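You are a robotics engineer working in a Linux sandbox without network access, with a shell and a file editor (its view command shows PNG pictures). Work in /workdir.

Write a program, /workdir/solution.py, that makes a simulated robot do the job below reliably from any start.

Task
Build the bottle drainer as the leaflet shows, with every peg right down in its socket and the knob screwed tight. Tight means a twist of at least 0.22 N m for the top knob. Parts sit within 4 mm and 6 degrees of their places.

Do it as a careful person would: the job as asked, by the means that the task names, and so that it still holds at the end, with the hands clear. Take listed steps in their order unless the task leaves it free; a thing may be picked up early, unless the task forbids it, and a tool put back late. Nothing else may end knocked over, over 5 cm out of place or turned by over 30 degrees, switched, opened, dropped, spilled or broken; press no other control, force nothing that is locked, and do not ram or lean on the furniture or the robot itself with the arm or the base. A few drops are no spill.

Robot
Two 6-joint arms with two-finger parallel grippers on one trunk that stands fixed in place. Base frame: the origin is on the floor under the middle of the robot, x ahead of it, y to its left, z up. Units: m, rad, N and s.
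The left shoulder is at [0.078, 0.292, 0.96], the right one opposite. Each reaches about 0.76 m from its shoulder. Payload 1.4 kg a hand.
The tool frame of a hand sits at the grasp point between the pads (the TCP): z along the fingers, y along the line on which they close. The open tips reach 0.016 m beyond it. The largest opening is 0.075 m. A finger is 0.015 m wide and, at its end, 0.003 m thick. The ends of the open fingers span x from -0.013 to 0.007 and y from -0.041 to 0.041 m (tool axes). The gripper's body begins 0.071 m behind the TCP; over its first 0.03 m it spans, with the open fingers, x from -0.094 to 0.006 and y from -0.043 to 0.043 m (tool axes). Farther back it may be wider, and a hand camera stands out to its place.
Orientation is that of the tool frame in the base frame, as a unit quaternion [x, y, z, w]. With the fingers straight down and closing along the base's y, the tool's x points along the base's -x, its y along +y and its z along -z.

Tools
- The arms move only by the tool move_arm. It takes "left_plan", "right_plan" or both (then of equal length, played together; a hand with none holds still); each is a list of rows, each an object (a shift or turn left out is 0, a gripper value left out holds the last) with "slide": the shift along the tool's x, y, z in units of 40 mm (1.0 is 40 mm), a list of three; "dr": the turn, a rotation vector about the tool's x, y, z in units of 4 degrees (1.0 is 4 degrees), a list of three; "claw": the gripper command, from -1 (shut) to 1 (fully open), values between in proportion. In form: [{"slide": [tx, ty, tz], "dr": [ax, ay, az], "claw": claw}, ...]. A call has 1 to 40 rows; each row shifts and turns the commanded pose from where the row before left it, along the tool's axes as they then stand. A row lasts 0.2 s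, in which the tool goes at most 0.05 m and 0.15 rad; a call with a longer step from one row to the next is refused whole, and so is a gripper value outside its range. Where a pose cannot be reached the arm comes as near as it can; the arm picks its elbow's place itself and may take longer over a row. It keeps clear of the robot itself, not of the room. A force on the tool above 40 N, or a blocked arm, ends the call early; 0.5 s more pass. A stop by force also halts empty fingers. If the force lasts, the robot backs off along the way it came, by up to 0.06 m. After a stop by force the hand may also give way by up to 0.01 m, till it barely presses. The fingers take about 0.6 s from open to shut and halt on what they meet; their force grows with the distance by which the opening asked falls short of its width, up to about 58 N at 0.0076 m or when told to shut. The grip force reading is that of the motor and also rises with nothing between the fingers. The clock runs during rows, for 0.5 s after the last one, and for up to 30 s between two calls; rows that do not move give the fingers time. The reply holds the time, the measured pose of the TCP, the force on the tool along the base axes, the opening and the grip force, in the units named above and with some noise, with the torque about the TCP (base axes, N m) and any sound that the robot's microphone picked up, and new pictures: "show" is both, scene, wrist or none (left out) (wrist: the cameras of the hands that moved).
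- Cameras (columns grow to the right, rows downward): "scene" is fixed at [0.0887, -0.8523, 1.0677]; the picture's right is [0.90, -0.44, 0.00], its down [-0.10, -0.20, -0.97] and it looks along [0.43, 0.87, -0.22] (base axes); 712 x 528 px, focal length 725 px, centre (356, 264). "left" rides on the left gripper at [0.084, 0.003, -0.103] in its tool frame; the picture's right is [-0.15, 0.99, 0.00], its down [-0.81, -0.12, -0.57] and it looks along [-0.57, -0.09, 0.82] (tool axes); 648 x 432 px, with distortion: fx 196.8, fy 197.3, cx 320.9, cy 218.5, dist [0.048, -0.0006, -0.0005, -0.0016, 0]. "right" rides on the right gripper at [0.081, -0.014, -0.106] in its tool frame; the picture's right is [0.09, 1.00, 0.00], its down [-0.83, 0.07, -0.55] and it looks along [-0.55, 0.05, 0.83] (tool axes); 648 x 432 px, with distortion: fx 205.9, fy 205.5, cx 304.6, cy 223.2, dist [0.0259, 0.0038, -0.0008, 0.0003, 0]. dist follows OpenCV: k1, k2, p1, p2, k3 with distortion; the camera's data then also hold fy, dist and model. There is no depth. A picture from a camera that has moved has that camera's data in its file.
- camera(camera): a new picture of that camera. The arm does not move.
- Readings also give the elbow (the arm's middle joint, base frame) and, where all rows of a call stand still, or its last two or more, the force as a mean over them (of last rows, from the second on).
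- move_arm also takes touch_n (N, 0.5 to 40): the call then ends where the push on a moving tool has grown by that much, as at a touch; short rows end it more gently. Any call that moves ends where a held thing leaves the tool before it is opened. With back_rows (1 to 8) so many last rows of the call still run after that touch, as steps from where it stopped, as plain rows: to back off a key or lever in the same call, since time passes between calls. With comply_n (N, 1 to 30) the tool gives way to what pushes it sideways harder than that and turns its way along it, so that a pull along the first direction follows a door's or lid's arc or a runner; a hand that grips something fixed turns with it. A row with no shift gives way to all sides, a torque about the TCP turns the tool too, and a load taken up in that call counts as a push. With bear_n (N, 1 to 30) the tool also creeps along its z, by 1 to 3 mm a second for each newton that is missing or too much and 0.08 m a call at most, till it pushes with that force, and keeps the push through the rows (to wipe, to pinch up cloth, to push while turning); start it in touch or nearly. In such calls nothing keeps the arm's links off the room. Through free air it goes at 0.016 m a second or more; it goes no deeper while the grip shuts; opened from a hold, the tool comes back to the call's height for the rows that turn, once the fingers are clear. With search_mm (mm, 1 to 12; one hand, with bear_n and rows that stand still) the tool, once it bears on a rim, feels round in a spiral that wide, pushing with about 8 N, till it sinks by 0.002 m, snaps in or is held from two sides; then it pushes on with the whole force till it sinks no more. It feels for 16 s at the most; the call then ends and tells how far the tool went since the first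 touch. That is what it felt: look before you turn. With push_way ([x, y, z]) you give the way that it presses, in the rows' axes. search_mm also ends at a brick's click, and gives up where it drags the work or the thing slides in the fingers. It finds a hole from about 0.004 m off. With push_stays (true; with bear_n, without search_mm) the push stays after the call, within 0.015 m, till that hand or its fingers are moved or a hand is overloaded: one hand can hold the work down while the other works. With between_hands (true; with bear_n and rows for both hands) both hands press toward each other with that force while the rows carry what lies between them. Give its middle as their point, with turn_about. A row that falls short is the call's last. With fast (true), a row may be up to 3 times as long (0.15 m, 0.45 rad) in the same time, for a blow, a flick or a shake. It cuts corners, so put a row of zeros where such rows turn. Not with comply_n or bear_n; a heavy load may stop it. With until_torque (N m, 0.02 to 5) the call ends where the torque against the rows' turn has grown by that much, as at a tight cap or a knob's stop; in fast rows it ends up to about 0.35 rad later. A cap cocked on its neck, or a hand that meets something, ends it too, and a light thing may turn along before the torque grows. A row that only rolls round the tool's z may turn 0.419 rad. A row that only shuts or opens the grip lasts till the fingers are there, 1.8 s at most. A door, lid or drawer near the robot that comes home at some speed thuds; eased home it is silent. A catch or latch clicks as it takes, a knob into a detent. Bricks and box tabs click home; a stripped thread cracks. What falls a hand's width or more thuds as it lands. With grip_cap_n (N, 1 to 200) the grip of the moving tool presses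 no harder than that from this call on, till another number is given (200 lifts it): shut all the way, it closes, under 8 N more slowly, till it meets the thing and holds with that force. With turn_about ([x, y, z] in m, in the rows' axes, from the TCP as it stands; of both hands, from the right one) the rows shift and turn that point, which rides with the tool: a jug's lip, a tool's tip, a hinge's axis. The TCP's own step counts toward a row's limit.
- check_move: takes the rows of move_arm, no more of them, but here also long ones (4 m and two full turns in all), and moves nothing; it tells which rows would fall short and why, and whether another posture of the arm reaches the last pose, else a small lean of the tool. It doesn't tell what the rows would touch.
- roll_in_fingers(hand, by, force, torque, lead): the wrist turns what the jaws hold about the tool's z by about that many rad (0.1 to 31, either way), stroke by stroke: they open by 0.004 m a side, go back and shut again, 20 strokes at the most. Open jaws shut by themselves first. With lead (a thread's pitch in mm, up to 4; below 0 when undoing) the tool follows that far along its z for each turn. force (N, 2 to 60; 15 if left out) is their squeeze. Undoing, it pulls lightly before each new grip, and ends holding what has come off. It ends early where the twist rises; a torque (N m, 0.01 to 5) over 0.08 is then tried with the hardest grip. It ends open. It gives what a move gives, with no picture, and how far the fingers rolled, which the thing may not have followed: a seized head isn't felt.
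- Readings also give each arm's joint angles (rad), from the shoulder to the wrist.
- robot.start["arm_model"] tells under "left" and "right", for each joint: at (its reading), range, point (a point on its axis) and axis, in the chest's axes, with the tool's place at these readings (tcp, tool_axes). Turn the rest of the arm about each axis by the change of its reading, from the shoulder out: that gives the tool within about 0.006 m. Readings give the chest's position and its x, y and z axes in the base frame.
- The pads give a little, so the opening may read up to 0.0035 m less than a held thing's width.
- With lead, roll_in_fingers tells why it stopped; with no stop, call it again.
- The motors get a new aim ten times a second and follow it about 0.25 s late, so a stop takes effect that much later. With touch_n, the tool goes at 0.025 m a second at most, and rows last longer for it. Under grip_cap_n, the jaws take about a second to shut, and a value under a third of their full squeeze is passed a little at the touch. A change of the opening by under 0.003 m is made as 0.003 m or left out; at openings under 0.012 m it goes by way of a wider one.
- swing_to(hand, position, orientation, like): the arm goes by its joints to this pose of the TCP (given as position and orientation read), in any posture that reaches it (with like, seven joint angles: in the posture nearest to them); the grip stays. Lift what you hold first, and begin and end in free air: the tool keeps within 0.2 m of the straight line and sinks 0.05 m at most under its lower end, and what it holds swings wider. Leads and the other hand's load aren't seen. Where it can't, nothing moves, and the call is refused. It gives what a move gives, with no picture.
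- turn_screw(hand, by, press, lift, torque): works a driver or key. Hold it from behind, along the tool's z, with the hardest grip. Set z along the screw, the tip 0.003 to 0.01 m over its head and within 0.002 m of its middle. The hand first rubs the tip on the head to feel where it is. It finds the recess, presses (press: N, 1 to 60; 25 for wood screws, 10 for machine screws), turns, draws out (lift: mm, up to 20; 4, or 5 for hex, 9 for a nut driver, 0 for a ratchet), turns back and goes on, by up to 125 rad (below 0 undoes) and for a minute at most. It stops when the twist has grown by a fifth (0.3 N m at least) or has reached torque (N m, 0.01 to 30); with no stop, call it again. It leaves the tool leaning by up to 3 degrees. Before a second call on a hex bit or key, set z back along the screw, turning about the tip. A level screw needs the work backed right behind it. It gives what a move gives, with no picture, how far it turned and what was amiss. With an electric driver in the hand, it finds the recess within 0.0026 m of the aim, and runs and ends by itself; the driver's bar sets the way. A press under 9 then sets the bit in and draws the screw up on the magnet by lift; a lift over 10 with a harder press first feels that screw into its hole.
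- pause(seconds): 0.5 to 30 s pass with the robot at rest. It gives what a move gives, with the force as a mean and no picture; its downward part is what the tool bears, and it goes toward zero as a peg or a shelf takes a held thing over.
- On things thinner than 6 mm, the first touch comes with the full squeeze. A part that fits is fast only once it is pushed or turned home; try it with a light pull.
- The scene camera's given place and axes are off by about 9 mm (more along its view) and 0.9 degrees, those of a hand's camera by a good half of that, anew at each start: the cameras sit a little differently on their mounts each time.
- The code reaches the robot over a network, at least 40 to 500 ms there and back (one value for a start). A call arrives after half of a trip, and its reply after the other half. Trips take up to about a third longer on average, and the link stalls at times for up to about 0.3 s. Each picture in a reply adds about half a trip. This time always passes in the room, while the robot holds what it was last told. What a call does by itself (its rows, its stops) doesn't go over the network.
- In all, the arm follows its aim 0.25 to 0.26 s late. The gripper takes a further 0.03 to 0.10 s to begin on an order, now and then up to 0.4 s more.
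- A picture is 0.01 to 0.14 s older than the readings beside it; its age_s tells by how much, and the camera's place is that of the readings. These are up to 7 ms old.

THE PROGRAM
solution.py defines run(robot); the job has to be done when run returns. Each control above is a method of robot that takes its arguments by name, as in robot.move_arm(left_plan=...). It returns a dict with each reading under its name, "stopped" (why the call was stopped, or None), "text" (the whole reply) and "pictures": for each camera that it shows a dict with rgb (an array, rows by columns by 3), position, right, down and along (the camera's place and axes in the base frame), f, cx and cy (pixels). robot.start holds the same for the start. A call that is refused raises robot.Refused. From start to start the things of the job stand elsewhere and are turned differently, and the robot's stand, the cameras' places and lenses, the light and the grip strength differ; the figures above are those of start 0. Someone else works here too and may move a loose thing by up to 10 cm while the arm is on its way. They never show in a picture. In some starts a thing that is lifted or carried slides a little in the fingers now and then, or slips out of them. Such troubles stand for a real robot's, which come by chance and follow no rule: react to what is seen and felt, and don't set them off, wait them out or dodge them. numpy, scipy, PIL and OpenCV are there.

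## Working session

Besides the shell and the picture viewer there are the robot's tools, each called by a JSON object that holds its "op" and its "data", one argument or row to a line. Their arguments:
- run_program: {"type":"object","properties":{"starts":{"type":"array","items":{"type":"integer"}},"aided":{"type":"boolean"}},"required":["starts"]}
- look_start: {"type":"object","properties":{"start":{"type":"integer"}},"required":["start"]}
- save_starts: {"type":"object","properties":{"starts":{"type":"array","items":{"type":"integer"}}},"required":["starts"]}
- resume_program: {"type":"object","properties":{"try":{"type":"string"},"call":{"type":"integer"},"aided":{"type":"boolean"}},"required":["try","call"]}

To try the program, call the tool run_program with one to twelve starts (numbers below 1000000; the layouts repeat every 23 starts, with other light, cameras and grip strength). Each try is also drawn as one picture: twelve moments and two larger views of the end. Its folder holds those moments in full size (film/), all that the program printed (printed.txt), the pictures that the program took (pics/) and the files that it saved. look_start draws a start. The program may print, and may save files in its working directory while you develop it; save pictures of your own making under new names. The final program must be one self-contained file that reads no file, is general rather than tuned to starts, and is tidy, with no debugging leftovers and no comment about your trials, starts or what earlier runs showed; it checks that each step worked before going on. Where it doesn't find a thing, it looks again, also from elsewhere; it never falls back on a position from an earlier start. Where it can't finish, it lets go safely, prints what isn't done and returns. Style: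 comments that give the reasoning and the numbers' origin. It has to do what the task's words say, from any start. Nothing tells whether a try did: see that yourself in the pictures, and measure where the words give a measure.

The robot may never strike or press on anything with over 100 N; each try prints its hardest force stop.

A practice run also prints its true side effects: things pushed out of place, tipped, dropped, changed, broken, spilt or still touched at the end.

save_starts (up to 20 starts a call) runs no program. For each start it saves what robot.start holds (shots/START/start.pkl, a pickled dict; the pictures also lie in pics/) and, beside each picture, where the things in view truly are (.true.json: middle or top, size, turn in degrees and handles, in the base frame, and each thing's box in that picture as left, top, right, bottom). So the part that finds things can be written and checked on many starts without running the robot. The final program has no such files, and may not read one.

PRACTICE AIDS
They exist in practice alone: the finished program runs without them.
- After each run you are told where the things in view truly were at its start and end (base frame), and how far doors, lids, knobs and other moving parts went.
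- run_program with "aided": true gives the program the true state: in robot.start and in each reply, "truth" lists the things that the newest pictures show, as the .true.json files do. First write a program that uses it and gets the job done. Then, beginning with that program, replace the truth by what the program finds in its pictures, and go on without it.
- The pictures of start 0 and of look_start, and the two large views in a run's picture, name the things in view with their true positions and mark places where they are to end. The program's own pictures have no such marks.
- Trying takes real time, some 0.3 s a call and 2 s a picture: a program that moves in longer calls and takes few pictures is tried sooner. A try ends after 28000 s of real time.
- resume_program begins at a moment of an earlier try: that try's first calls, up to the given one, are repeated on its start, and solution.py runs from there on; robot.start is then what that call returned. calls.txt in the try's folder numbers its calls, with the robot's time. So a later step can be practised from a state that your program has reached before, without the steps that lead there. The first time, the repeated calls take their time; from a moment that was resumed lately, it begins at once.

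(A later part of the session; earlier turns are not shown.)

```bash
cd /workdir && ls -la . src dev runs && wc -l src/*.py dev/*.py
```

```text
.:
total 48
drwxr-xr-x  8 agent agent  4096 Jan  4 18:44 .
drwxr-xr-x 22 root  root   4096 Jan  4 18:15 ..
drwxr-xr-x  2 agent agent  4096 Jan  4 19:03 dev
drwxr-xr-x  2 agent agent  4096 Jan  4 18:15 pics
drwxr-xr-x 10 agent agent  4096 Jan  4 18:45 runs
drwxr-xr-x 42 agent agent  4096 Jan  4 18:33 shots
-rw-r--r--  1 agent agent 15086 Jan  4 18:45 solution.py
drwxr-xr-x  2 agent agent  4096 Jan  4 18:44 src
drwxr-xr-x  3 agent agent  4096 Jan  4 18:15 start0

dev:
total 6028
drwxr-xr-x 2 agent agent    4096 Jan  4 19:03 .
drwxr-xr-x 8 agent agent    4096 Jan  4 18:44 ..
-rw-r--r-- 1 agent agent     885 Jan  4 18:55 P.pkl
-rw-r--r-- 1 agent agent  579080 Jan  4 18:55 a.jpg
-rw-r--r-- 1 agent agent    2065 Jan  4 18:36 base0.py
-rw-r--r-- 1 agent agent    3782 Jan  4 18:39 kin.py
-rw-r--r-- 1 agent agent    1833 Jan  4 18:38 kinfit.py
-rw-r--r-- 1 agent agent    1039 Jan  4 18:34 lay.py
-rw-r--r-- 1 agent agent    1611 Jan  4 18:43 ld.py
-rw-r--r-- 1 agent agent 1599374 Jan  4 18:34 leaf.png
-rw-r--r-- 1 agent agent  514136 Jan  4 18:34 m0.jpg
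-rw-r--r-- 1 agent agent  498274 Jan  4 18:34 m1.jpg
-rw-r--r-- 1 agent agent  533069 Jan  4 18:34 m2.jpg
-rw-r--r-- 1 agent agent  511184 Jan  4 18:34 m3.jpg
-rw-r--r-- 1 agent agent    5278 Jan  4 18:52 models0.py
-rw-r--r-- 1 agent agent    1721 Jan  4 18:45 plan0.py
-rw-r--r-- 1 agent agent  998951 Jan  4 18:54 poses.pkl
-rw-r--r-- 1 agent agent  838685 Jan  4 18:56 poses2.pkl
-rw-r--r-- 1 agent agent    1190 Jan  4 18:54 shp.py
-rw-r--r-- 1 agent agent     866 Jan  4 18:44 t1.py
-rw-r--r-- 1 agent agent     558 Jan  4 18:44 t2.py
-rw-r--r-- 1 agent agent    1363 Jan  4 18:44 t3.py
-rw-r--r-- 1 agent agent    1036 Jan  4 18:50 t4.py
-rw-r--r-- 1 agent agent    2611 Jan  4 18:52 t5.py
-rw-r--r-- 1 agent agent     707 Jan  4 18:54 t6.py
-rw-r--r-- 1 agent agent     491 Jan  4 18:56 t7.py
-rw-r--r-- 1 agent agent    2181 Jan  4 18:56 t8.py
-rw-r--r-- 1 agent agent    2832 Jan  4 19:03 t9.py

runs:
total 40
drwxr-xr-x 10 agent agent 4096 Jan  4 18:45 .
drwxr-xr-x  8 agent agent 4096 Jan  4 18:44 ..
drwxr-xr-x  3 agent agent 4096 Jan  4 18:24 002_start1
drwxr-xr-x  4 agent agent 4096 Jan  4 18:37 004_start1
drwxr-xr-x  4 agent agent 4096 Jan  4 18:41 005_start10
drwxr-xr-x  4 agent agent 4096 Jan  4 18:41 005_start5
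drwxr-xr-x  4 agent agent 4096 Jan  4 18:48 006_start11
drwxr-xr-x  4 agent agent 4096 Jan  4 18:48 006_start2
drwxr-xr-x  4 agent agent 4096 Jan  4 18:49 006_start3
drwxr-xr-x  4 agent agent 4096 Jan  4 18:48 006_start4

src:
total 28
drwxr-xr-x 2 agent agent 4096 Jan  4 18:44 .
drwxr-xr-x 8 agent agent 4096 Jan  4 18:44 ..
-rw-r--r-- 1 agent agent 1546 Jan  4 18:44 10_geom.py
-rw-r--r-- 1 agent agent 5583 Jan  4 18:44 20_shape.py
-rw-r--r-- 1 agent agent 8109 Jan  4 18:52 40_view.py
   74 src/10_geom.py
  117 src/20_shape.py
  152 src/40_view.py
   41 dev/base0.py
   75 dev/kin.py
   33 dev/kinfit.py
   16 dev/lay.py
   31 dev/ld.py
   88 dev/models0.py
   30 dev/plan0.py
   22 dev/shp.py
   12 dev/t1.py
    7 dev/t2.py
   24 dev/t3.py
   17 dev/t4.py
   35 dev/t5.py
   13 dev/t6.py
    8 dev/t7.py
   36 dev/t8.py
   44 dev/t9.py
  875 total
```

```bash
cd /workdir && cat src/10_geom.py src/20_shape.py src/40_view.py
```

```text
import itertools

import cv2
import numpy as np
from scipy.spatial import ConvexHull

MM = 0.001
DEG = np.pi / 180
EX, EY, EZ = np.eye(3)


# ---------------------------------------------------------------- geometry

def norm(v):
    return np.linalg.norm(v, axis=-1)


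def unit(v):
    v = np.asarray(v, float)
    return v / np.maximum(norm(v), 1e-12)[..., None]


def rot(v):
    """Rotation matrix of a rotation vector."""
    return cv2.Rodrigues(np.array(v, float))[0]


def rotvec(R):
    """Rotation vector of a rotation matrix (OpenCV's own rounds tiny turns to zero)."""
    v = np.array([R[2, 1] - R[1, 2], R[0, 2] - R[2, 0], R[1, 0] - R[0, 1]]) / 2
    sine, cosine = norm(v), (np.trace(R[:3, :3]) - 1) / 2
    if cosine < -0.99:
        return cv2.Rodrigues(np.array(R[:3, :3]))[0].ravel()
    return v if sine < 1e-9 else v * np.arctan2(sine, cosine) / sine


def swing(a, b):
    """The smallest rotation that takes direction a to direction b."""
    c = np.cross(a, b)
    return rot(unit(c) * np.arctan2(norm(c), np.dot(a, b)))


def pose(R=np.eye(3), p=(0, 0, 0)):
    T = np.eye(4)
    T[:3, :3], T[:3, 3] = R, p
    return T


def shift(p):
    return pose(p=p)


def turn(v):
    return pose(rot(v))


def nudge(v):
    """Pose from a shift and a rotation vector."""
    return pose(rot(v[3:6]), v[:3])


def zoom(s):
    return np.diag([s, s, s, 1.0])


inv = np.linalg.inv


def apply(T, X):
    return np.asarray(X) @ T[:3, :3].T + T[:3, 3]


def wrap(angle, period):
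    return (angle + period / 2) % period - period / 2


# ---------------------------------------------------------------- shapes

class Shape:
    """A rigid body: convex solids (they hide and collide) and points along the edges it shows."""

    PLANES = 14     # a twelve-sided prism with its two ends

    def __init__(self, spacing=2.5 * MM):
        self.spacing = spacing
        self.planes = np.zeros((0, self.PLANES, 4))
        self.bounds = np.zeros((0, 4))      # a ball round each solid
        self.creases = np.zeros((0, 13))    # point, tangent, two face normals, tag
        self.flanks = np.zeros((0, 10))     # centre, axis, radius, slope, side, tag

    def solid(self, corners):
        corners = np.asarray(corners, float)
        faces = ConvexHull(corners).equations
        faces = faces[[i for i, f in enumerate(faces) if not np.any(norm(faces[:i] - f) < 1e-6)]]
        self.planes = np.concatenate([self.planes, np.resize(faces, (1, self.PLANES, 4))])
        middle = corners.mean(0)
        self.bounds = np.vstack([self.bounds, [*middle, norm(corners - middle).max()]])

    def rod(self, r, z0, z1, T=np.eye(4), sides=12, r1=None):
        ring = self.ring(sides)
        self.solid(apply(T, np.vstack([r * ring + z0 * EZ, (r1 or r) * ring + z1 * EZ])))

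    def box(self, low, high, T=np.eye(4)):
        self.solid(apply(T, list(itertools.product(*zip(low, high)))))

    @staticmethod
    def ring(n, phase=0.0):
        a = 2 * np.pi * (np.arange(n) + phase) / n
        return np.c_[np.cos(a), np.sin(a), np.zeros(n)]

    def steps(self, length):
        n = max(1, int(round(length / self.spacing)))
        return (np.arange(n)[:, None] + 0.5) / n

    def add(self, T, X, t, n1, n2, tag):
        vectors = [np.broadcast_to(v, X.shape) @ T[:3, :3].T for v in (t, n1, n2)]
        rows = np.hstack([apply(T, X), *vectors, np.full((len(X), 1), tag)])
        self.creases = np.vstack([self.creases, rows])

    def line(self, a, b, n1, n2, T=np.eye(4), tag=0):
        a, b = np.asarray(a, float), np.asarray(b, float)
        self.add(T, a + self.steps(norm(b - a)) * (b - a), unit(b - a), n1, n2, tag)

    def lathe(self, profile, T=np.eye(4), sides=0, tag=0):
        """Edges of a turned (or many-sided) body; the (r, z) profile has the body on its left."""
        profile = np.asarray(profile, float)
        along = np.diff(profile, axis=0)
        normals = unit(np.c_[along[:, 1], -along[:, 0]])
        corner, face = self.ring(sides or 1), self.ring(sides or 1, 0.5)

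        def lift(rz, radial):
            return rz[0] * radial + rz[1] * EZ

        for p, n1, n2 in zip(profile[1:], normals, normals[1:]):
            for k in range(sides):
                self.line(lift(p, corner[k - 1]), lift(p, corner[k]),
                          lift(n1, face[k - 1]), lift(n2, face[k - 1]), T, tag)
            if not sides:
                u = self.ring(min(150, max(12, len(self.steps(2 * np.pi * p[0])))))
                self.add(T, lift(p, u), np.cross(EZ, u), lift(n1, u), lift(n2, u), tag)
        for a, b, n in zip(profile, profile[1:], normals):
            if n[0] < 0.3:
                continue
            for k in range(sides):
                self.line(lift(a, corner[k]), lift(b, corner[k]),
                          lift(n, face[k - 1]), lift(n, face[k]), T, tag)
            if not sides:
                rows = [[*apply(T, z * EZ), *T[:3, 2], r, n[1] / n[0], side, tag]
                        for side in (-1, 1) for r, z in a + self.steps(norm(b - a)) * (b - a)]
                self.flanks = np.vstack([self.flanks, rows])

    def edges(self, eye):
        """Points, tangents, outward directions, tags, and which of them face an eye at this place."""
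        X, t, n1, n2 = (self.creases[:, i:i + 3] for i in (0, 3, 6, 9))
        to_eye = unit(eye - X)
        facing = np.maximum((n1 * to_eye).sum(1), (n2 * to_eye).sum(1)) > 0.08
        c, axis = self.flanks[:, :3], self.flanks[:, 3:6]
        r, slope, side = (self.flanks[:, i:i + 1] for i in (6, 7, 8))
        height = ((eye - c) * axis).sum(1, keepdims=True)
        radial = eye - c - height * axis
        cosine = (r - slope * height) / np.maximum(norm(radial), 1e-9)[:, None]
        sine = np.sqrt(np.maximum(1 - cosine ** 2, 0))
        u = unit(cosine * radial + side * sine * np.cross(axis, radial))
        return (np.vstack([X, c + r * u]), np.vstack([t, unit(axis - slope * u)]),
                np.vstack([n1 + n2, u]), np.r_[self.creases[:, 12], self.flanks[:, 9]],
                np.r_[facing, np.abs(cosine[:, 0]) < 0.97])

    def placed(self, T, grow=0.0):
        """Planes and bounding balls of the solids at pose T (which may hold a scale)."""
        s = norm(T[:3, 0])
        planes = self.planes @ inv(T) * s - [0, 0, 0, grow]
        return planes, np.c_[apply(T, self.bounds[:, :3]), self.bounds[:, 3] * s + 2 * max(grow, 0)]


def merge(solids):
    solids = list(solids) or [Shape().placed(np.eye(4))]
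    return np.concatenate([s[0] for s in solids]), np.concatenate([s[1] for s in solids])


def hidden(X, solids):
    """Which points have a solid between them and the origin."""
    planes, bounds = solids
    near = np.clip(X @ bounds[:, :3].T / (X * X).sum(1)[:, None], 0, 1)
    i, k = np.nonzero(norm(near[..., None] * X[:, None] - bounds[:, :3]) < bounds[:, 3])
    rate = np.einsum('npj,nj->np', planes[k, :, :3], X[i]) + 1e-12
    cross = -planes[k, :, 3] / rate
    enter = np.where(rate < 0, cross, 0).max(1, initial=0)
    leave = np.where(rate > 0, cross, 1).min(1, initial=1)
    out = np.zeros(len(X), bool)
    out[i[enter < leave]] = True
    return out


# ---------------------------------------------------------------- fitting shapes to pictures

def sample(image, px):
    flat = px.reshape(len(px), -1, 2).astype(np.float32)
    out = cv2.remap(image, flat, None, cv2.INTER_LINEAR, borderMode=cv2.BORDER_REPLICATE)
    return out.reshape(px.shape[:-1] + image.shape[2:])


class View:
    """A picture freed of lens distortion, with its colour gradients and its camera's pose T."""

    def __init__(self, picture):
        rgb = np.ascontiguousarray(picture['rgb'], np.uint8)
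        self.size = np.array(rgb.shape[1::-1])
        self.f, self.centre = picture['f'], np.array([picture['cx'], picture['cy']])
        ideal = np.array([[self.f, 0, self.centre[0]], [0, self.f, self.centre[1]], [0, 0, 1]])
        lens = ideal.copy()
        lens[1, 1] = picture.get('fy', self.f)
        source = cv2.initUndistortRectifyMap(lens, np.array(picture.get('dist', np.zeros(5)), float),
                                             None, ideal, tuple(self.size), cv2.CV_32FC2)[0]
        self.rgb = cv2.remap(rgb, source, None, cv2.INTER_CUBIC, borderMode=cv2.BORDER_REPLICATE)
        self.valid = np.all((source > 2) & (source < self.size - 3), axis=2)
        self.smooth = cv2.GaussianBlur(self.rgb.astype(np.float32), (0, 0), 0.6)
        self.gx = cv2.Scharr(self.smooth, -1, 1, 0) / 32
        self.gy = cv2.Scharr(self.smooth, -1, 0, 1) / 32
        self.grain = max(0.8, float(np.percentile(norm(self.gx[::3, ::3]), 45)))
        self.read = pose(unit([picture[k] for k in ('right', 'down', 'along')]).T, picture['position'])
        self.T = self.read
        self.fields = {}
        self.blockers = merge([])       # solids, in the camera's axes, that hide what is behind them

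    def project(self, X):
        return self.centre + self.f * X[..., :2] / np.maximum(X[..., 2:], 1e-3)

    def pixel(self, X):
        return self.project(apply(inv(self.T), X))

    def ray(self, px):
        xy = (np.asarray(px, float) - self.centre) / self.f
        return np.concatenate([xy, np.ones(xy.shape[:-1] + (1,))], axis=-1)

    def at_height(self, px, z):
        d = self.ray(px) @ self.T[:3, :3].T
        return self.T[:3, 3] + d * (z - self.T[2, 3]) / np.minimum(d[..., 2:], -1e-3)

    def agreement(self, px, normal, blur):
        """How well the picture's edges at these pixels run across these normals: -1 to 1."""
        if blur not in self.fields:
            xx, yy, xy = ((a * b).sum(2) for a, b in
                          ((self.gx, self.gx), (self.gy, self.gy), (self.gx, self.gy)))
            field = np.dstack([xx - yy, 2 * xy]) / (xx + yy + (4 * self.grain) ** 2)[..., None]
            self.fields[blur] = cv2.GaussianBlur(field, (0, 0), blur) * self.valid[..., None]
        nx, ny = normal[..., 0], normal[..., 1]
        found = sample(self.fields[blur], px)
        return found[..., 0] * (nx * nx - ny * ny) + found[..., 1] * 2 * nx * ny

    def inside(self, px):
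        ok = np.all((px > 2) & (px < self.size - 3), axis=-1)
        at = np.where(ok[..., None], px, 0).astype(int)
        return ok & self.valid[at[..., 1], at[..., 0]]


class Outline:
    """The visible edge points of a shape at pose T in a camera's axes."""

    def __init__(self, view, shape, T, others=()):
        self.view = view
        X, t, out, tag, facing = shape.edges(inv(T)[:3, 3])
        Xc = apply(T, X)
        px = view.project(Xc)
        step = view.project(Xc + shape.spacing * t @ T[:3, :3].T) - px
        keep = np.flatnonzero(facing & (Xc[:, 2] > 0.02) & view.inside(px))
        self.whole = np.minimum(norm(step[facing]) / 3, 1).sum()
        # Its own solids are shrunk, or they would hide the points that lie on them.
        keep = keep[~hidden(Xc[keep], merge([shape.placed(T, -0.4 * MM), view.blockers, *others]))]
        self.index, self.X, self.px, self.tag = keep, X[keep], px[keep], tag[keep]
        normal = unit(step[keep] @ [[0, 1], [-1, 0]])
        outward = view.project(Xc[keep] + MM * out[keep] @ T[:3, :3].T) - self.px
        self.normal = normal * np.where((normal * outward).sum(1) < 0, -1, 1)[:, None]
        # Points less than three pixels apart share their blur and count for less.
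        self.weight = np.minimum(norm(step[keep]) / 3, 1)

    def search(self, reach):
        """Finds the picture's edges across each point: their offsets and how clear they are."""
        offsets = np.arange(-reach - 1, reach + 1.1, 0.5)
        self.offsets = self.clarity = np.zeros((len(self.X), len(offsets) - 2))
        if not len(self.X):
            return
        at = self.px[:, None] + offsets[:, None] * self.normal[:, None]
        gx, gy = sample(self.view.gx, at), sample(self.view.gy, at)
        nx, ny = self.normal.T[:, :, None, None]
        slope = gx * nx + gy * ny
        across, along = norm(slope), norm(gx * ny - gy * nx)[:, 1:-1]
        a, b, c = across[:, :-2], across[:, 1:-1], across[:, 2:]
        peak = (b > a) & (b >= c)
        peak &= (self.tag != DARK)[:, None] | (slope.sum(2)[:, 1:-1] > 0)
        self.offsets = offsets[1:-1] + 0.25 * peak * (c - a) / np.maximum(2 * b - a - c, 1e-6)
        self.clarity = peak * b ** 2 / (b ** 2 + 4 * along ** 2 + (2.5 * self.view.grain) ** 2)
        # A weak ripple beside a strong edge is that edge's halo or shadow.
        strongest = cv2.dilate(b, np.ones((1, 11), np.uint8))
        self.clarity *= np.minimum(1, 2 * b / (strongest + 1e-6))

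    def across(self, T):
        """How far each point has moved along its normal, in pixels, when the shape is at T."""
        return ((self.view.project(apply(T, self.X)) - self.px) * self.normal).sum(1)

    def match(self, T, spread):
        """For each point the miss to its likeliest edge, and the trust in that edge."""
        miss = self.offsets - self.across(T)[:, None]
        trust = self.clarity * np.exp(-0.5 * (miss / spread) ** 2)
        best = np.arange(len(miss)), trust.argmax(1)
        return miss[best], trust[best]


class Fit:
    """Moves shapes until their edges lie on those of the pictures (robust Gauss-Newton).

    links: (view, shape) pairs; place(x): each link's pose in its camera's axes; sigma: how far each
    number of x may be from zero; reaches: the search widths in pixels, from coarse to fine.
    """

    NOISE = 0.6     # pixels; wider than the scatter of an edge, since neighbours err together

    def __init__(self, links, place, sigma, reaches=(6, 3, 2), start=None):
        sigma = np.asarray(sigma, float)
        x = np.zeros(len(sigma)) if start is None else np.array(start, float)
        for reach in reaches:
            poses = place(x)
            solids = [shape.placed(T, 0.5 * MM) for (_, shape), T in zip(links, poses)]
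            lines = []
            for i, (view, shape) in enumerate(links):
                others = [s for k, s in enumerate(solids) if k != i and links[k][0] is view]
                lines.append(Outline(view, shape, poses[i], others))
                lines[-1].search(reach)
            J = np.array([np.concatenate([o.across(T) for o, T in zip(lines, place(x + 1e-5 * e))])
                          for e in np.eye(len(x))]).T / 1e-5
            weight = np.concatenate([o.weight for o in lines])
            for spread in np.array([0.6, 0.5, 0.4, 0.35, 0.35]) * reach:
                found = [o.match(T, spread) for o, T in zip(lines, place(x))]
                miss, trust = (np.concatenate(v) for v in zip(*found))
                JW = J.T * weight * trust / max(self.NOISE, 0.5 * spread) ** 2
                self.information = JW @ J
                self.covariance = inv(self.information + np.diag(sigma ** -2))
                x = x + self.covariance @ (JW @ miss - x / sigma ** 2)
        self.x, self.lines, self.poses = x, lines, place(x)
        self.trust = [o.match(T, 0.8)[1] for o, T in zip(lines, self.poses)]
        self.seen = np.array([o.weight.sum() for o in lines])
        self.hits = np.array([o.weight @ t for o, t in zip(lines, self.trust)])
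        self.support = self.hits / np.maximum(self.seen, 4)
        self.score = self.hits.sum() / max(self.seen.sum(), 4)
```

```bash
cd /workdir && cat dev/kin.py dev/plan0.py dev/ld.py dev/models0.py
```

```text
import numpy as np, pickle, time
from scipy.spatial.transform import Rotation as Rot
SIDE={'left':-1.,'right':1.}
QLO=np.array([-2.58309,-1.53589,0.03491,-1.53589,0.03491,-2.05949]);QHI=np.array([3.01942,2.05949,3.05433,1.53589,3.10669,2.05949])
DOWN=np.diag([-1.,1,-1])
def rot(v): return Rot.from_rotvec(v).as_matrix()
def rz(a): return rot([0,0,np.radians(a)])
def ry(a): return rot([0,np.radians(a),0])
def rx(a): return rot([np.radians(a),0,0])
def fk(h,q):
    s=SIDE[h];a=s*q[0];th=q[1]+q[2]+q[3]
    R=rot([0,0,a])@rot([0,th,0])@rot([s*(q[4]-np.pi/2),0,0])@rot([0,0,s*q[5]])
    an=np.array([q[1],q[1]+q[2]-0.2402,th]);L=np.array([.264,.2522,.074])
    r=0.02+L@np.sin(an);z=0.96+L@np.cos(an)
    return np.array([0.06+r*np.cos(a),-s*0.3+r*np.sin(a),z])+R@[.044,0,.1663],R
def ik(h,p,R,m=0.02):
    s=SIDE[h];W=p-R@[.044,0,.1663]-[0.06,-s*0.3,0.96]
    a=np.arctan2(W[1],W[0]);M=rot([0,0,-a])@R
    b=-np.arcsin(M[1,2]);th=np.arctan2(M[0,2],M[2,2])%(2*np.pi);c=np.arctan2(M[1,0],M[1,1])
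    r=np.hypot(W[0],W[1])-0.02-0.074*np.sin(th);z=W[2]-0.074*np.cos(th)
    ce=(r*r+z*z-.264**2-.2522**2)/(2*.264*.2522)
    if abs(ce)>1: return None
    e=np.arccos(ce);q2=np.arctan2(r,z)-np.arctan2(.2522*np.sin(e),.264+.2522*np.cos(e))
    q=np.array([s*a,q2,e+0.2402,th-q2-e-0.2402,np.pi/2+s*b,s*c])
    return q if np.all(q>QLO+m) and np.all(q<QHI-m) else None
LOG=[]
def qof(r,h): return np.delete(np.array(r[h+'_joint angles']),2)
class Arm:
    def __init__(s,robot,h):
        s.r=robot;s.h=h;s.last=robot.start;s.q=qof(robot.start,h)
    def rows(s,path,claw=None):
        out=[];p,R=fk(s.h,s.q)
        for q in path:
            p1,R1=fk(s.h,q)
            row={'slide':(R.T@(p1-p)/0.04).tolist(),'dr':(np.degrees(Rot.from_matrix(R.T@R1).as_rotvec())/4).tolist()}
            if claw is not None: row['claw']=claw
            out.append(row);p,R=p1,R1
        return out
    def play(s,path,claw=None,tag='',quiet=False,**kw):
        t=time.time()
        for i in range(0,len(path),40):
            r=s.r.move_arm(**{s.h+'_plan':s.rows(path[i:i+40],claw)},**kw);s.q=path[i:i+40][-1]
            if r['stopped']: break
        s.last=r
        s.report(r,tag,t,quiet)
        return r
    def report(s,r,tag,t=0,quiet=False):
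        p,R=fk(s.h,s.q)
        if not quiet: print(tag,s.h,'t',r['time'],'cmd',p.round(3),'err',((r[s.h+'_position']-p)*1e3).round(1),'dq',((qof(r,s.h)-s.q)*1e3).round().astype(int),'F',r[s.h+'_ft_force'],'gap',r[s.h+'_finger_gap'],r[s.h+'_grip_force'],r['stopped'])
        LOG.append(dict(tag=tag,h=s.h,q=s.q,r=r))
    def joint(s,q,step=0.07,hold=0,**kw):
        n=max(1,int(np.ceil(np.abs((q-s.q)*[1,1,1,.7,.7,.6]).sum()/step/1.4)))
        while True:
            path=[s.q+(q-s.q)*(i+1)/n for i in range(n)]
            rs=s.rows(path)
            if max(np.linalg.norm(r['slide']) for r in rs)<1.1 and max(np.linalg.norm(r['dr']) for r in rs)<2.0: break
            n+=1
        return s.play(path+[q]*hold,**kw)
    def go(s,p,R,**kw):
        q=ik(s.h,np.array(p,float),R)
        if q is None: print('no ik',kw.get('tag'));return None
        return s.joint(q,**kw)
    def line(s,p,R=None,step=0.02,hold=0,**kw):
        p0,R0=fk(s.h,s.q);R=R0 if R is None else R
        rv=Rot.from_matrix(R0.T@R).as_rotvec();p=np.array(p,float)
        n=max(1,int(np.ceil(max(np.linalg.norm(p-p0)/step,np.linalg.norm(rv)/0.1))))
        path=[ik(s.h,p0+(p-p0)*(i+1)/n,R0@rot(rv*(i+1)/n)) for i in range(n)]
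        if any(q is None for q in path): print('no line',kw.get('tag'));return None
        return s.play(path+[path[-1]]*hold,**kw)
    def snap(s,tag='',cam=None):
        r=s.r.camera(camera=cam or s.h)
        LOG.append(dict(tag=tag,h=s.h,q=s.q,r={**s.last,**r}))
        return r
def save():
    pickle.dump(LOG,open('log.pkl','wb'))
def hand_balls(gap,cam):
    B=[]
    for s in(-1,1):
        for z in np.arange(13,-60,-8.):
            u=np.interp(-z,[-15,12,50],[2.3,7.2,23])/2;xb=np.interp(-z,[-15,27,42,52],[-7,-36.5,-58,-94])
            for x in np.linspace(6.4-u*.7,xb+u*.7,2+int((6.4-xb)/max(10,1.5*u))): B.append([x,s*(gap*500+u),z,u+1])
    for x in np.linspace(-8,-80,5):
        for y in np.linspace(-36,36,5): B.append([x,y,-74,19])
    for z in(-100,-120,-140,-166): B.append([-44,0,z,34])
    for t in np.linspace(0,1,8): B.append([*(np.array([-14,0,-110])*(1-t)+t*cam*1e3),8])
    B.append([*(cam*1e3+[7,0,-10]),23])
    return np.array(B)*MM
def balls(a,q):
    s=SIDE[a.h];p,R=fk(a.h,q);az=s*q[0];u=np.array([np.cos(az),np.sin(az),0]);d=lambda t:u*np.sin(t)+EZ*np.cos(t)
    S=np.array([.06,-s*.3,.96])+.02*u;E=S+.264*d(q[1]);J=E+.2522*d(q[1]+q[2]-.2402);th=q[1:4].sum();W=J+.074*d(th)
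    L=[[*(S+(E-S)*t),.045] for t in(.4,.6,.8,1)]+[[*(E+(J-E)*t),.042] for t in(.2,.4,.6,.8,1)]+[[*(W+.05*d(th-np.pi/2)),.04]]
    return np.vstack([np.c_[a.hb[:,:3]@R.T+p,a.hb[:,3]],L])
def clear(B,solids,zt):
    planes,bounds=solids
    i,k=np.nonzero(norm(B[:,None,:3]-bounds[:,:3])<B[:,3:]+bounds[:,3]+.04)
    d=(np.einsum('npj,nj->np',planes[k,:,:3],B[i,:3])+planes[k,:,3]).max(1)-B[i,3]
    return min(d.min(initial=.04),(B[:,2]-B[:,3]).min()-zt)
def route(q0,q1,ok,rng):
    def seg(a,b):
        n=int(np.abs((b-a)*[.6,.6,.45,.25,.2,.15]).sum()/.02)+2
        return all(ok(a+(b-a)*t) for t in np.linspace(0,1,n)[1:])
    if seg(q0,q1): return [q1]
    for i in range(300):
        m=np.clip((q0+q1)/2+rng.normal(size=6)*.2*(1+i/100)+[0,-.2,0,0,0,0],QLO+.05,QHI-.05)
        if m[2]>.4 and ok(m) and seg(q0,m) and seg(m,q1): return [m,q1]
import pickle,numpy as np,cv2,glob
def pics(run):
    out=[]
    for e in pickle.load(open(f'/workdir/runs/{run}/log.pkl','rb')):
        for c,p in (e['r'].get('pictures') or {}).items(): out.append((e['tag'],c,p,e))
    return out
def proj(p,X):
    X=np.atleast_2d(X)-p['position'];x=X@p['right']/(X@p['along']);y=X@p['down']/(X@p['along'])
    k=p.get('dist',np.zeros(5));r=x*x+y*y;g=1+k[0]*r+k[1]*r*r
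    return np.c_[p['cx']+p['f']*(x*g+2*k[2]*x*y+k[3]*(r+2*x*x)),p['cy']+p.get('fy',p['f'])*(y*g+k[2]*(r+2*y*y)+2*k[3]*x*y)]
def mont(ims,n,fn):
    h=max(i.shape[0] for i in ims);w=max(i.shape[1] for i in ims)
    ims=[cv2.copyMakeBorder(i,0,h-i.shape[0],0,w-i.shape[1],0) for i in ims]
    while len(ims)%n: ims.append(np.zeros_like(ims[0]))
    cv2.imwrite('/workdir/dev/'+fn,np.vstack([np.hstack(ims[i:i+n]) for i in range(0,len(ims),n)])[:,:,::-1])
def lab(im,t):
    im=np.ascontiguousarray(im).copy();cv2.putText(im,str(t),(5,20),0,0.6,(255,255,0),2);return im
def crop(im,c,r,n=480,gam=0.7,grid=0):
    k=n/2/r
    M=np.float32([[k,0,n/2-c[0]*k],[0,k,n/2-c[1]*k]])
    o=cv2.warpAffine(im,M,(n,n),flags=cv2.INTER_CUBIC)
    o=(255*(o/255.)**gam).astype(np.uint8)
    if grid:
        for ax in (0,1):
            for g in range(int((c[ax]-r)//grid+1)*grid,int(c[ax]+r),grid):
                t=int(round((g-c[ax])*k+n/2))
                cv2.putText(o,str(g),(t+2,12) if ax==0 else (2,t-2),0,0.4,(255,0,0),1)
                if ax==0: o[::4,t%n]=(0,200,255)
                else: o[t%n,::4]=(0,200,255)
    return o
S=lambda s,c='scene':cv2.imread(f'/workdir/shots/{s}/pics/000_{c}.png')[:,:,::-1]
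import sys
for f in ('10_geom','20_shape','40_view'): exec(open(f'/workdir/src/{f}.py').read())
from ld import *
import json
DARK=1
class FS(Shape):
    # fixed sample counts, replayed from the first build
    def __init__(s,memo,sp=2.5*MM): super().__init__(sp); s.memo=memo; s.k=0
    def steps(s,l):
        if s.k>=len(s.memo): s.memo.append(super().steps(l))
        s.k+=1; return s.memo[s.k-1]
def hub(P,memo,phase):
    s=FS(memo);g=lambda k:P[k]*MM
    s.lathe([(0,0),(g('dr'),0),(g('dr'),g('dh')),(0,g('dh'))]);s.rod(g('dr'),0,g('dh'))
    H=turn(EZ*P['hexph']*DEG)
    s.lathe([(g('cr'),g('dh')),(g('cr'),g('h')),(g('br'),g('h')),(g('br'),0)],H,sides=6);s.rod(g('cr'),0,g('h'),H,6)
    for k in range(6):
        T=turn(EZ*(phase+60*k)*DEG)@pose(rot(EY*P['tilt']*DEG),(g('mr'),0,g('mz')))
        s.lathe([(g('so'),-0.036),(g('so'),0),(g('si'),0),(g('sb'),-g('ch')),(g('sb'),-0.03)][:4],T);s.rod(g('so'),-0.038,0,T)
    return s
HUB=dict(dr=35,dh=3,cr=15,h=55,br=9,tilt=38,mr=42,mz=35,so=10.3,si=8.3,sb=6.8,ch=2,hexph=0)
def dish(P,memo):
    s=FS(memo);g=lambda k:P[k]*MM
    s.lathe([(g('ro')-.004,g('rz0')),(g('ro'),g('rz0')),(g('ro'),g('rz')),(g('ri'),g('rz')),(g('ri')-.008,g('rz')-0.02)]);s.rod(0.098,0,0.012)
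    H=turn(EZ*P['hexph']*DEG)
    s.lathe([(g('pr'),0.035),(g('pr'),g('pz')),(g('tr'),g('tz'))],H,sides=6);s.rod(g('pr'),0,g('pz'),H,6)
    s.lathe([(g('sr'),g('tz')+.001),(g('sr'),g('sz')),(0,g('sz'))]);s.rod(g('sr'),g('pz'),g('sz'))
    return s
DISH=dict(ro=116,ri=111,rz=35,rz0=32,pr=8.6,pz=185,tr=4.5,tz=193,sr=3,sz=203,hexph=0)
def peg(P,memo):
    s=FS(memo);g=lambda k:P[k]*MM
    s.lathe([(0,-g('h')),(g('r')-g('cr'),-g('h')),(g('r'),-g('h')+g('cz'))]);s.lathe([(g('r'),-g('h')+g('cz')),(g('r'),g('h')-g('cz'))]);s.lathe([(g('r'),g('h')-g('cz')),(g('r')-g('cr'),g('h')),(0,g('h'))]);s.rod(g('r'),-g('h')+g('cz'),g('h')-g('cz'))
    return s
PEG=dict(r=6.5,h=57.5,cr=2,cz=3)
def spacer(P,memo):
    s=FS(memo);g=lambda k:P[k]*MM
    s.lathe([(g('ri'),0),(g('r'),0),(g('r'),g('h')),(g('ri'),g('h')),(g('ri'),0)]);s.rod(g('r'),0,g('h'));return s
SPACER=dict(r=16,ri=9.5,h=55)
def truth(s):
    th={}
    for c in ['scene','left','right']:
        for t in json.load(open(f'/workdir/shots/{s}/pics/000_{c}.true.json'))['things']: th[(t['name'],tuple(t['centre']))]=t
    return list(th.values())
def tpose(t,sc):
    z=t['centre'][2]-(0 if 'peg' in t['name'] else t['size'][2]/2)
    return pose(rot(EZ*t['yaw']*DEG),t['centre'][:2]+[z])@zoom(sc)
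def draw(view,lines,poses=None,n=640,pad=8,trust=None,box=None):
    pts=[o.px if poses is None else view.project(apply(poses[i],o.X)) for i,o in enumerate(lines)]
    A=np.vstack(pts if box is None else [pts[i] for i in box])
    if not len(A): A=np.array([[0,0],view.size])
    c=(A.min(0)+A.max(0))/2;r=(A.max(0)-A.min(0)).max()/2+pad
    o=crop(view.rgb,c,r,n)
    for i,P in enumerate(pts):
        for j,p in enumerate(P):
            q=((p-c)*n/2/r+n/2)*8
            cv2.circle(o,(int(q[0]),int(q[1])),10,(0,255,255) if trust is None or trust[i][j]>0.4 else (255,0,255),-1,cv2.LINE_AA,3)
    return o
from scipy.spatial.transform import Rotation as Rot
def tool(r,h): return pose(Rot.from_quat(r[h+'_orientation']).as_matrix(),r[h+'_position'])
def shapefit(jobs,build,P,free,iters=6,reaches=(3,2),prior=3.0,verbose=True):
    """jobs: dict(links=[(view,key)],place,sigma,x); build(P)->{key:shape}"""
    for it in range(iters):
        S0=build(P);SD=[build({**P,k:P[k]+0.01}) for k in free]
        H=np.eye(len(free))/prior**2;g=np.zeros(len(free));sc=[]
        for j in jobs:
            f=Fit([(v,S0[k]) for v,k in j['links']],j['place'],j['sigma'],reaches,j['x']);j['x']=f.x;j['fit']=f;sc.append(f.score)
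            if f.score<0.35: continue
            J=np.array([np.concatenate([o.across(T)-o.across(T0) for o,T,T0 in zip(f.lines,j['place'](f.x+1e-5*e),f.poses)]) for e in np.eye(len(f.x))]).T/1e-5
            K=[]
            for (v,k),o,T in zip(j['links'],f.lines,f.poses):
                eye=inv(T)[:3,3];pp=lambda S:v.project(apply(T,S[k].edges(eye)[0][o.index]))
                p0=pp(S0);K.append(np.array([((pp(S)-p0)*o.normal).sum(1)/0.01 if not (np.array_equal(S[k].creases,S0[k].creases) and np.array_equal(S[k].flanks,S0[k].flanks)) else np.zeros(len(p0)) for S in SD]).T)
            K=np.vstack(K);m,t=(np.concatenate(v) for v in zip(*[o.match(T,0.4*reaches[-1]) for o,T in zip(f.lines,f.poses)]))
            w=t*np.concatenate([o.weight for o in f.lines])/0.36*j.get('w',1)
            sg=np.array(j['sigma']);A=inv(J.T*w@J+np.diag(sg**-2.));B=K.T*w@J
            H+=K.T*w@K-B@A@B.T;g+=K.T*w@m-B@A@(J.T*w@m-f.x/sg**2)
        d=np.linalg.solve(H,g)
        for k,dd in zip(free,d): P[k]+=dd
        if verbose: print(it,np.mean(sc).round(3),np.abs(d).max().round(3))
    print({k:(round(float(P[k]),2),round(float(s),2)) for k,s in zip(free,np.sqrt(np.diag(inv(H))))})
def handshape(gap):
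    s=Shape()
    for sd in(-1,1):
        s.solid([np.array([x,sd*(gap*500+u),z])*MM for z,u1,xb in((15,2.3,-7),(-12,7.2,-26)) for x in(6.4,xb) for u in(0,u1)])
        s.solid([np.array([x,sd*(gap*500+u),z])*MM for z,u1,xb in((-12,7.2,-26),(-66,29,-70)) for x in(6.4,xb) for u in(0,u1)])
    w=max(.048,gap/2+.024)
    s.box([-.094,-w,-.15],[.0064,w,-.054])
    return s
```

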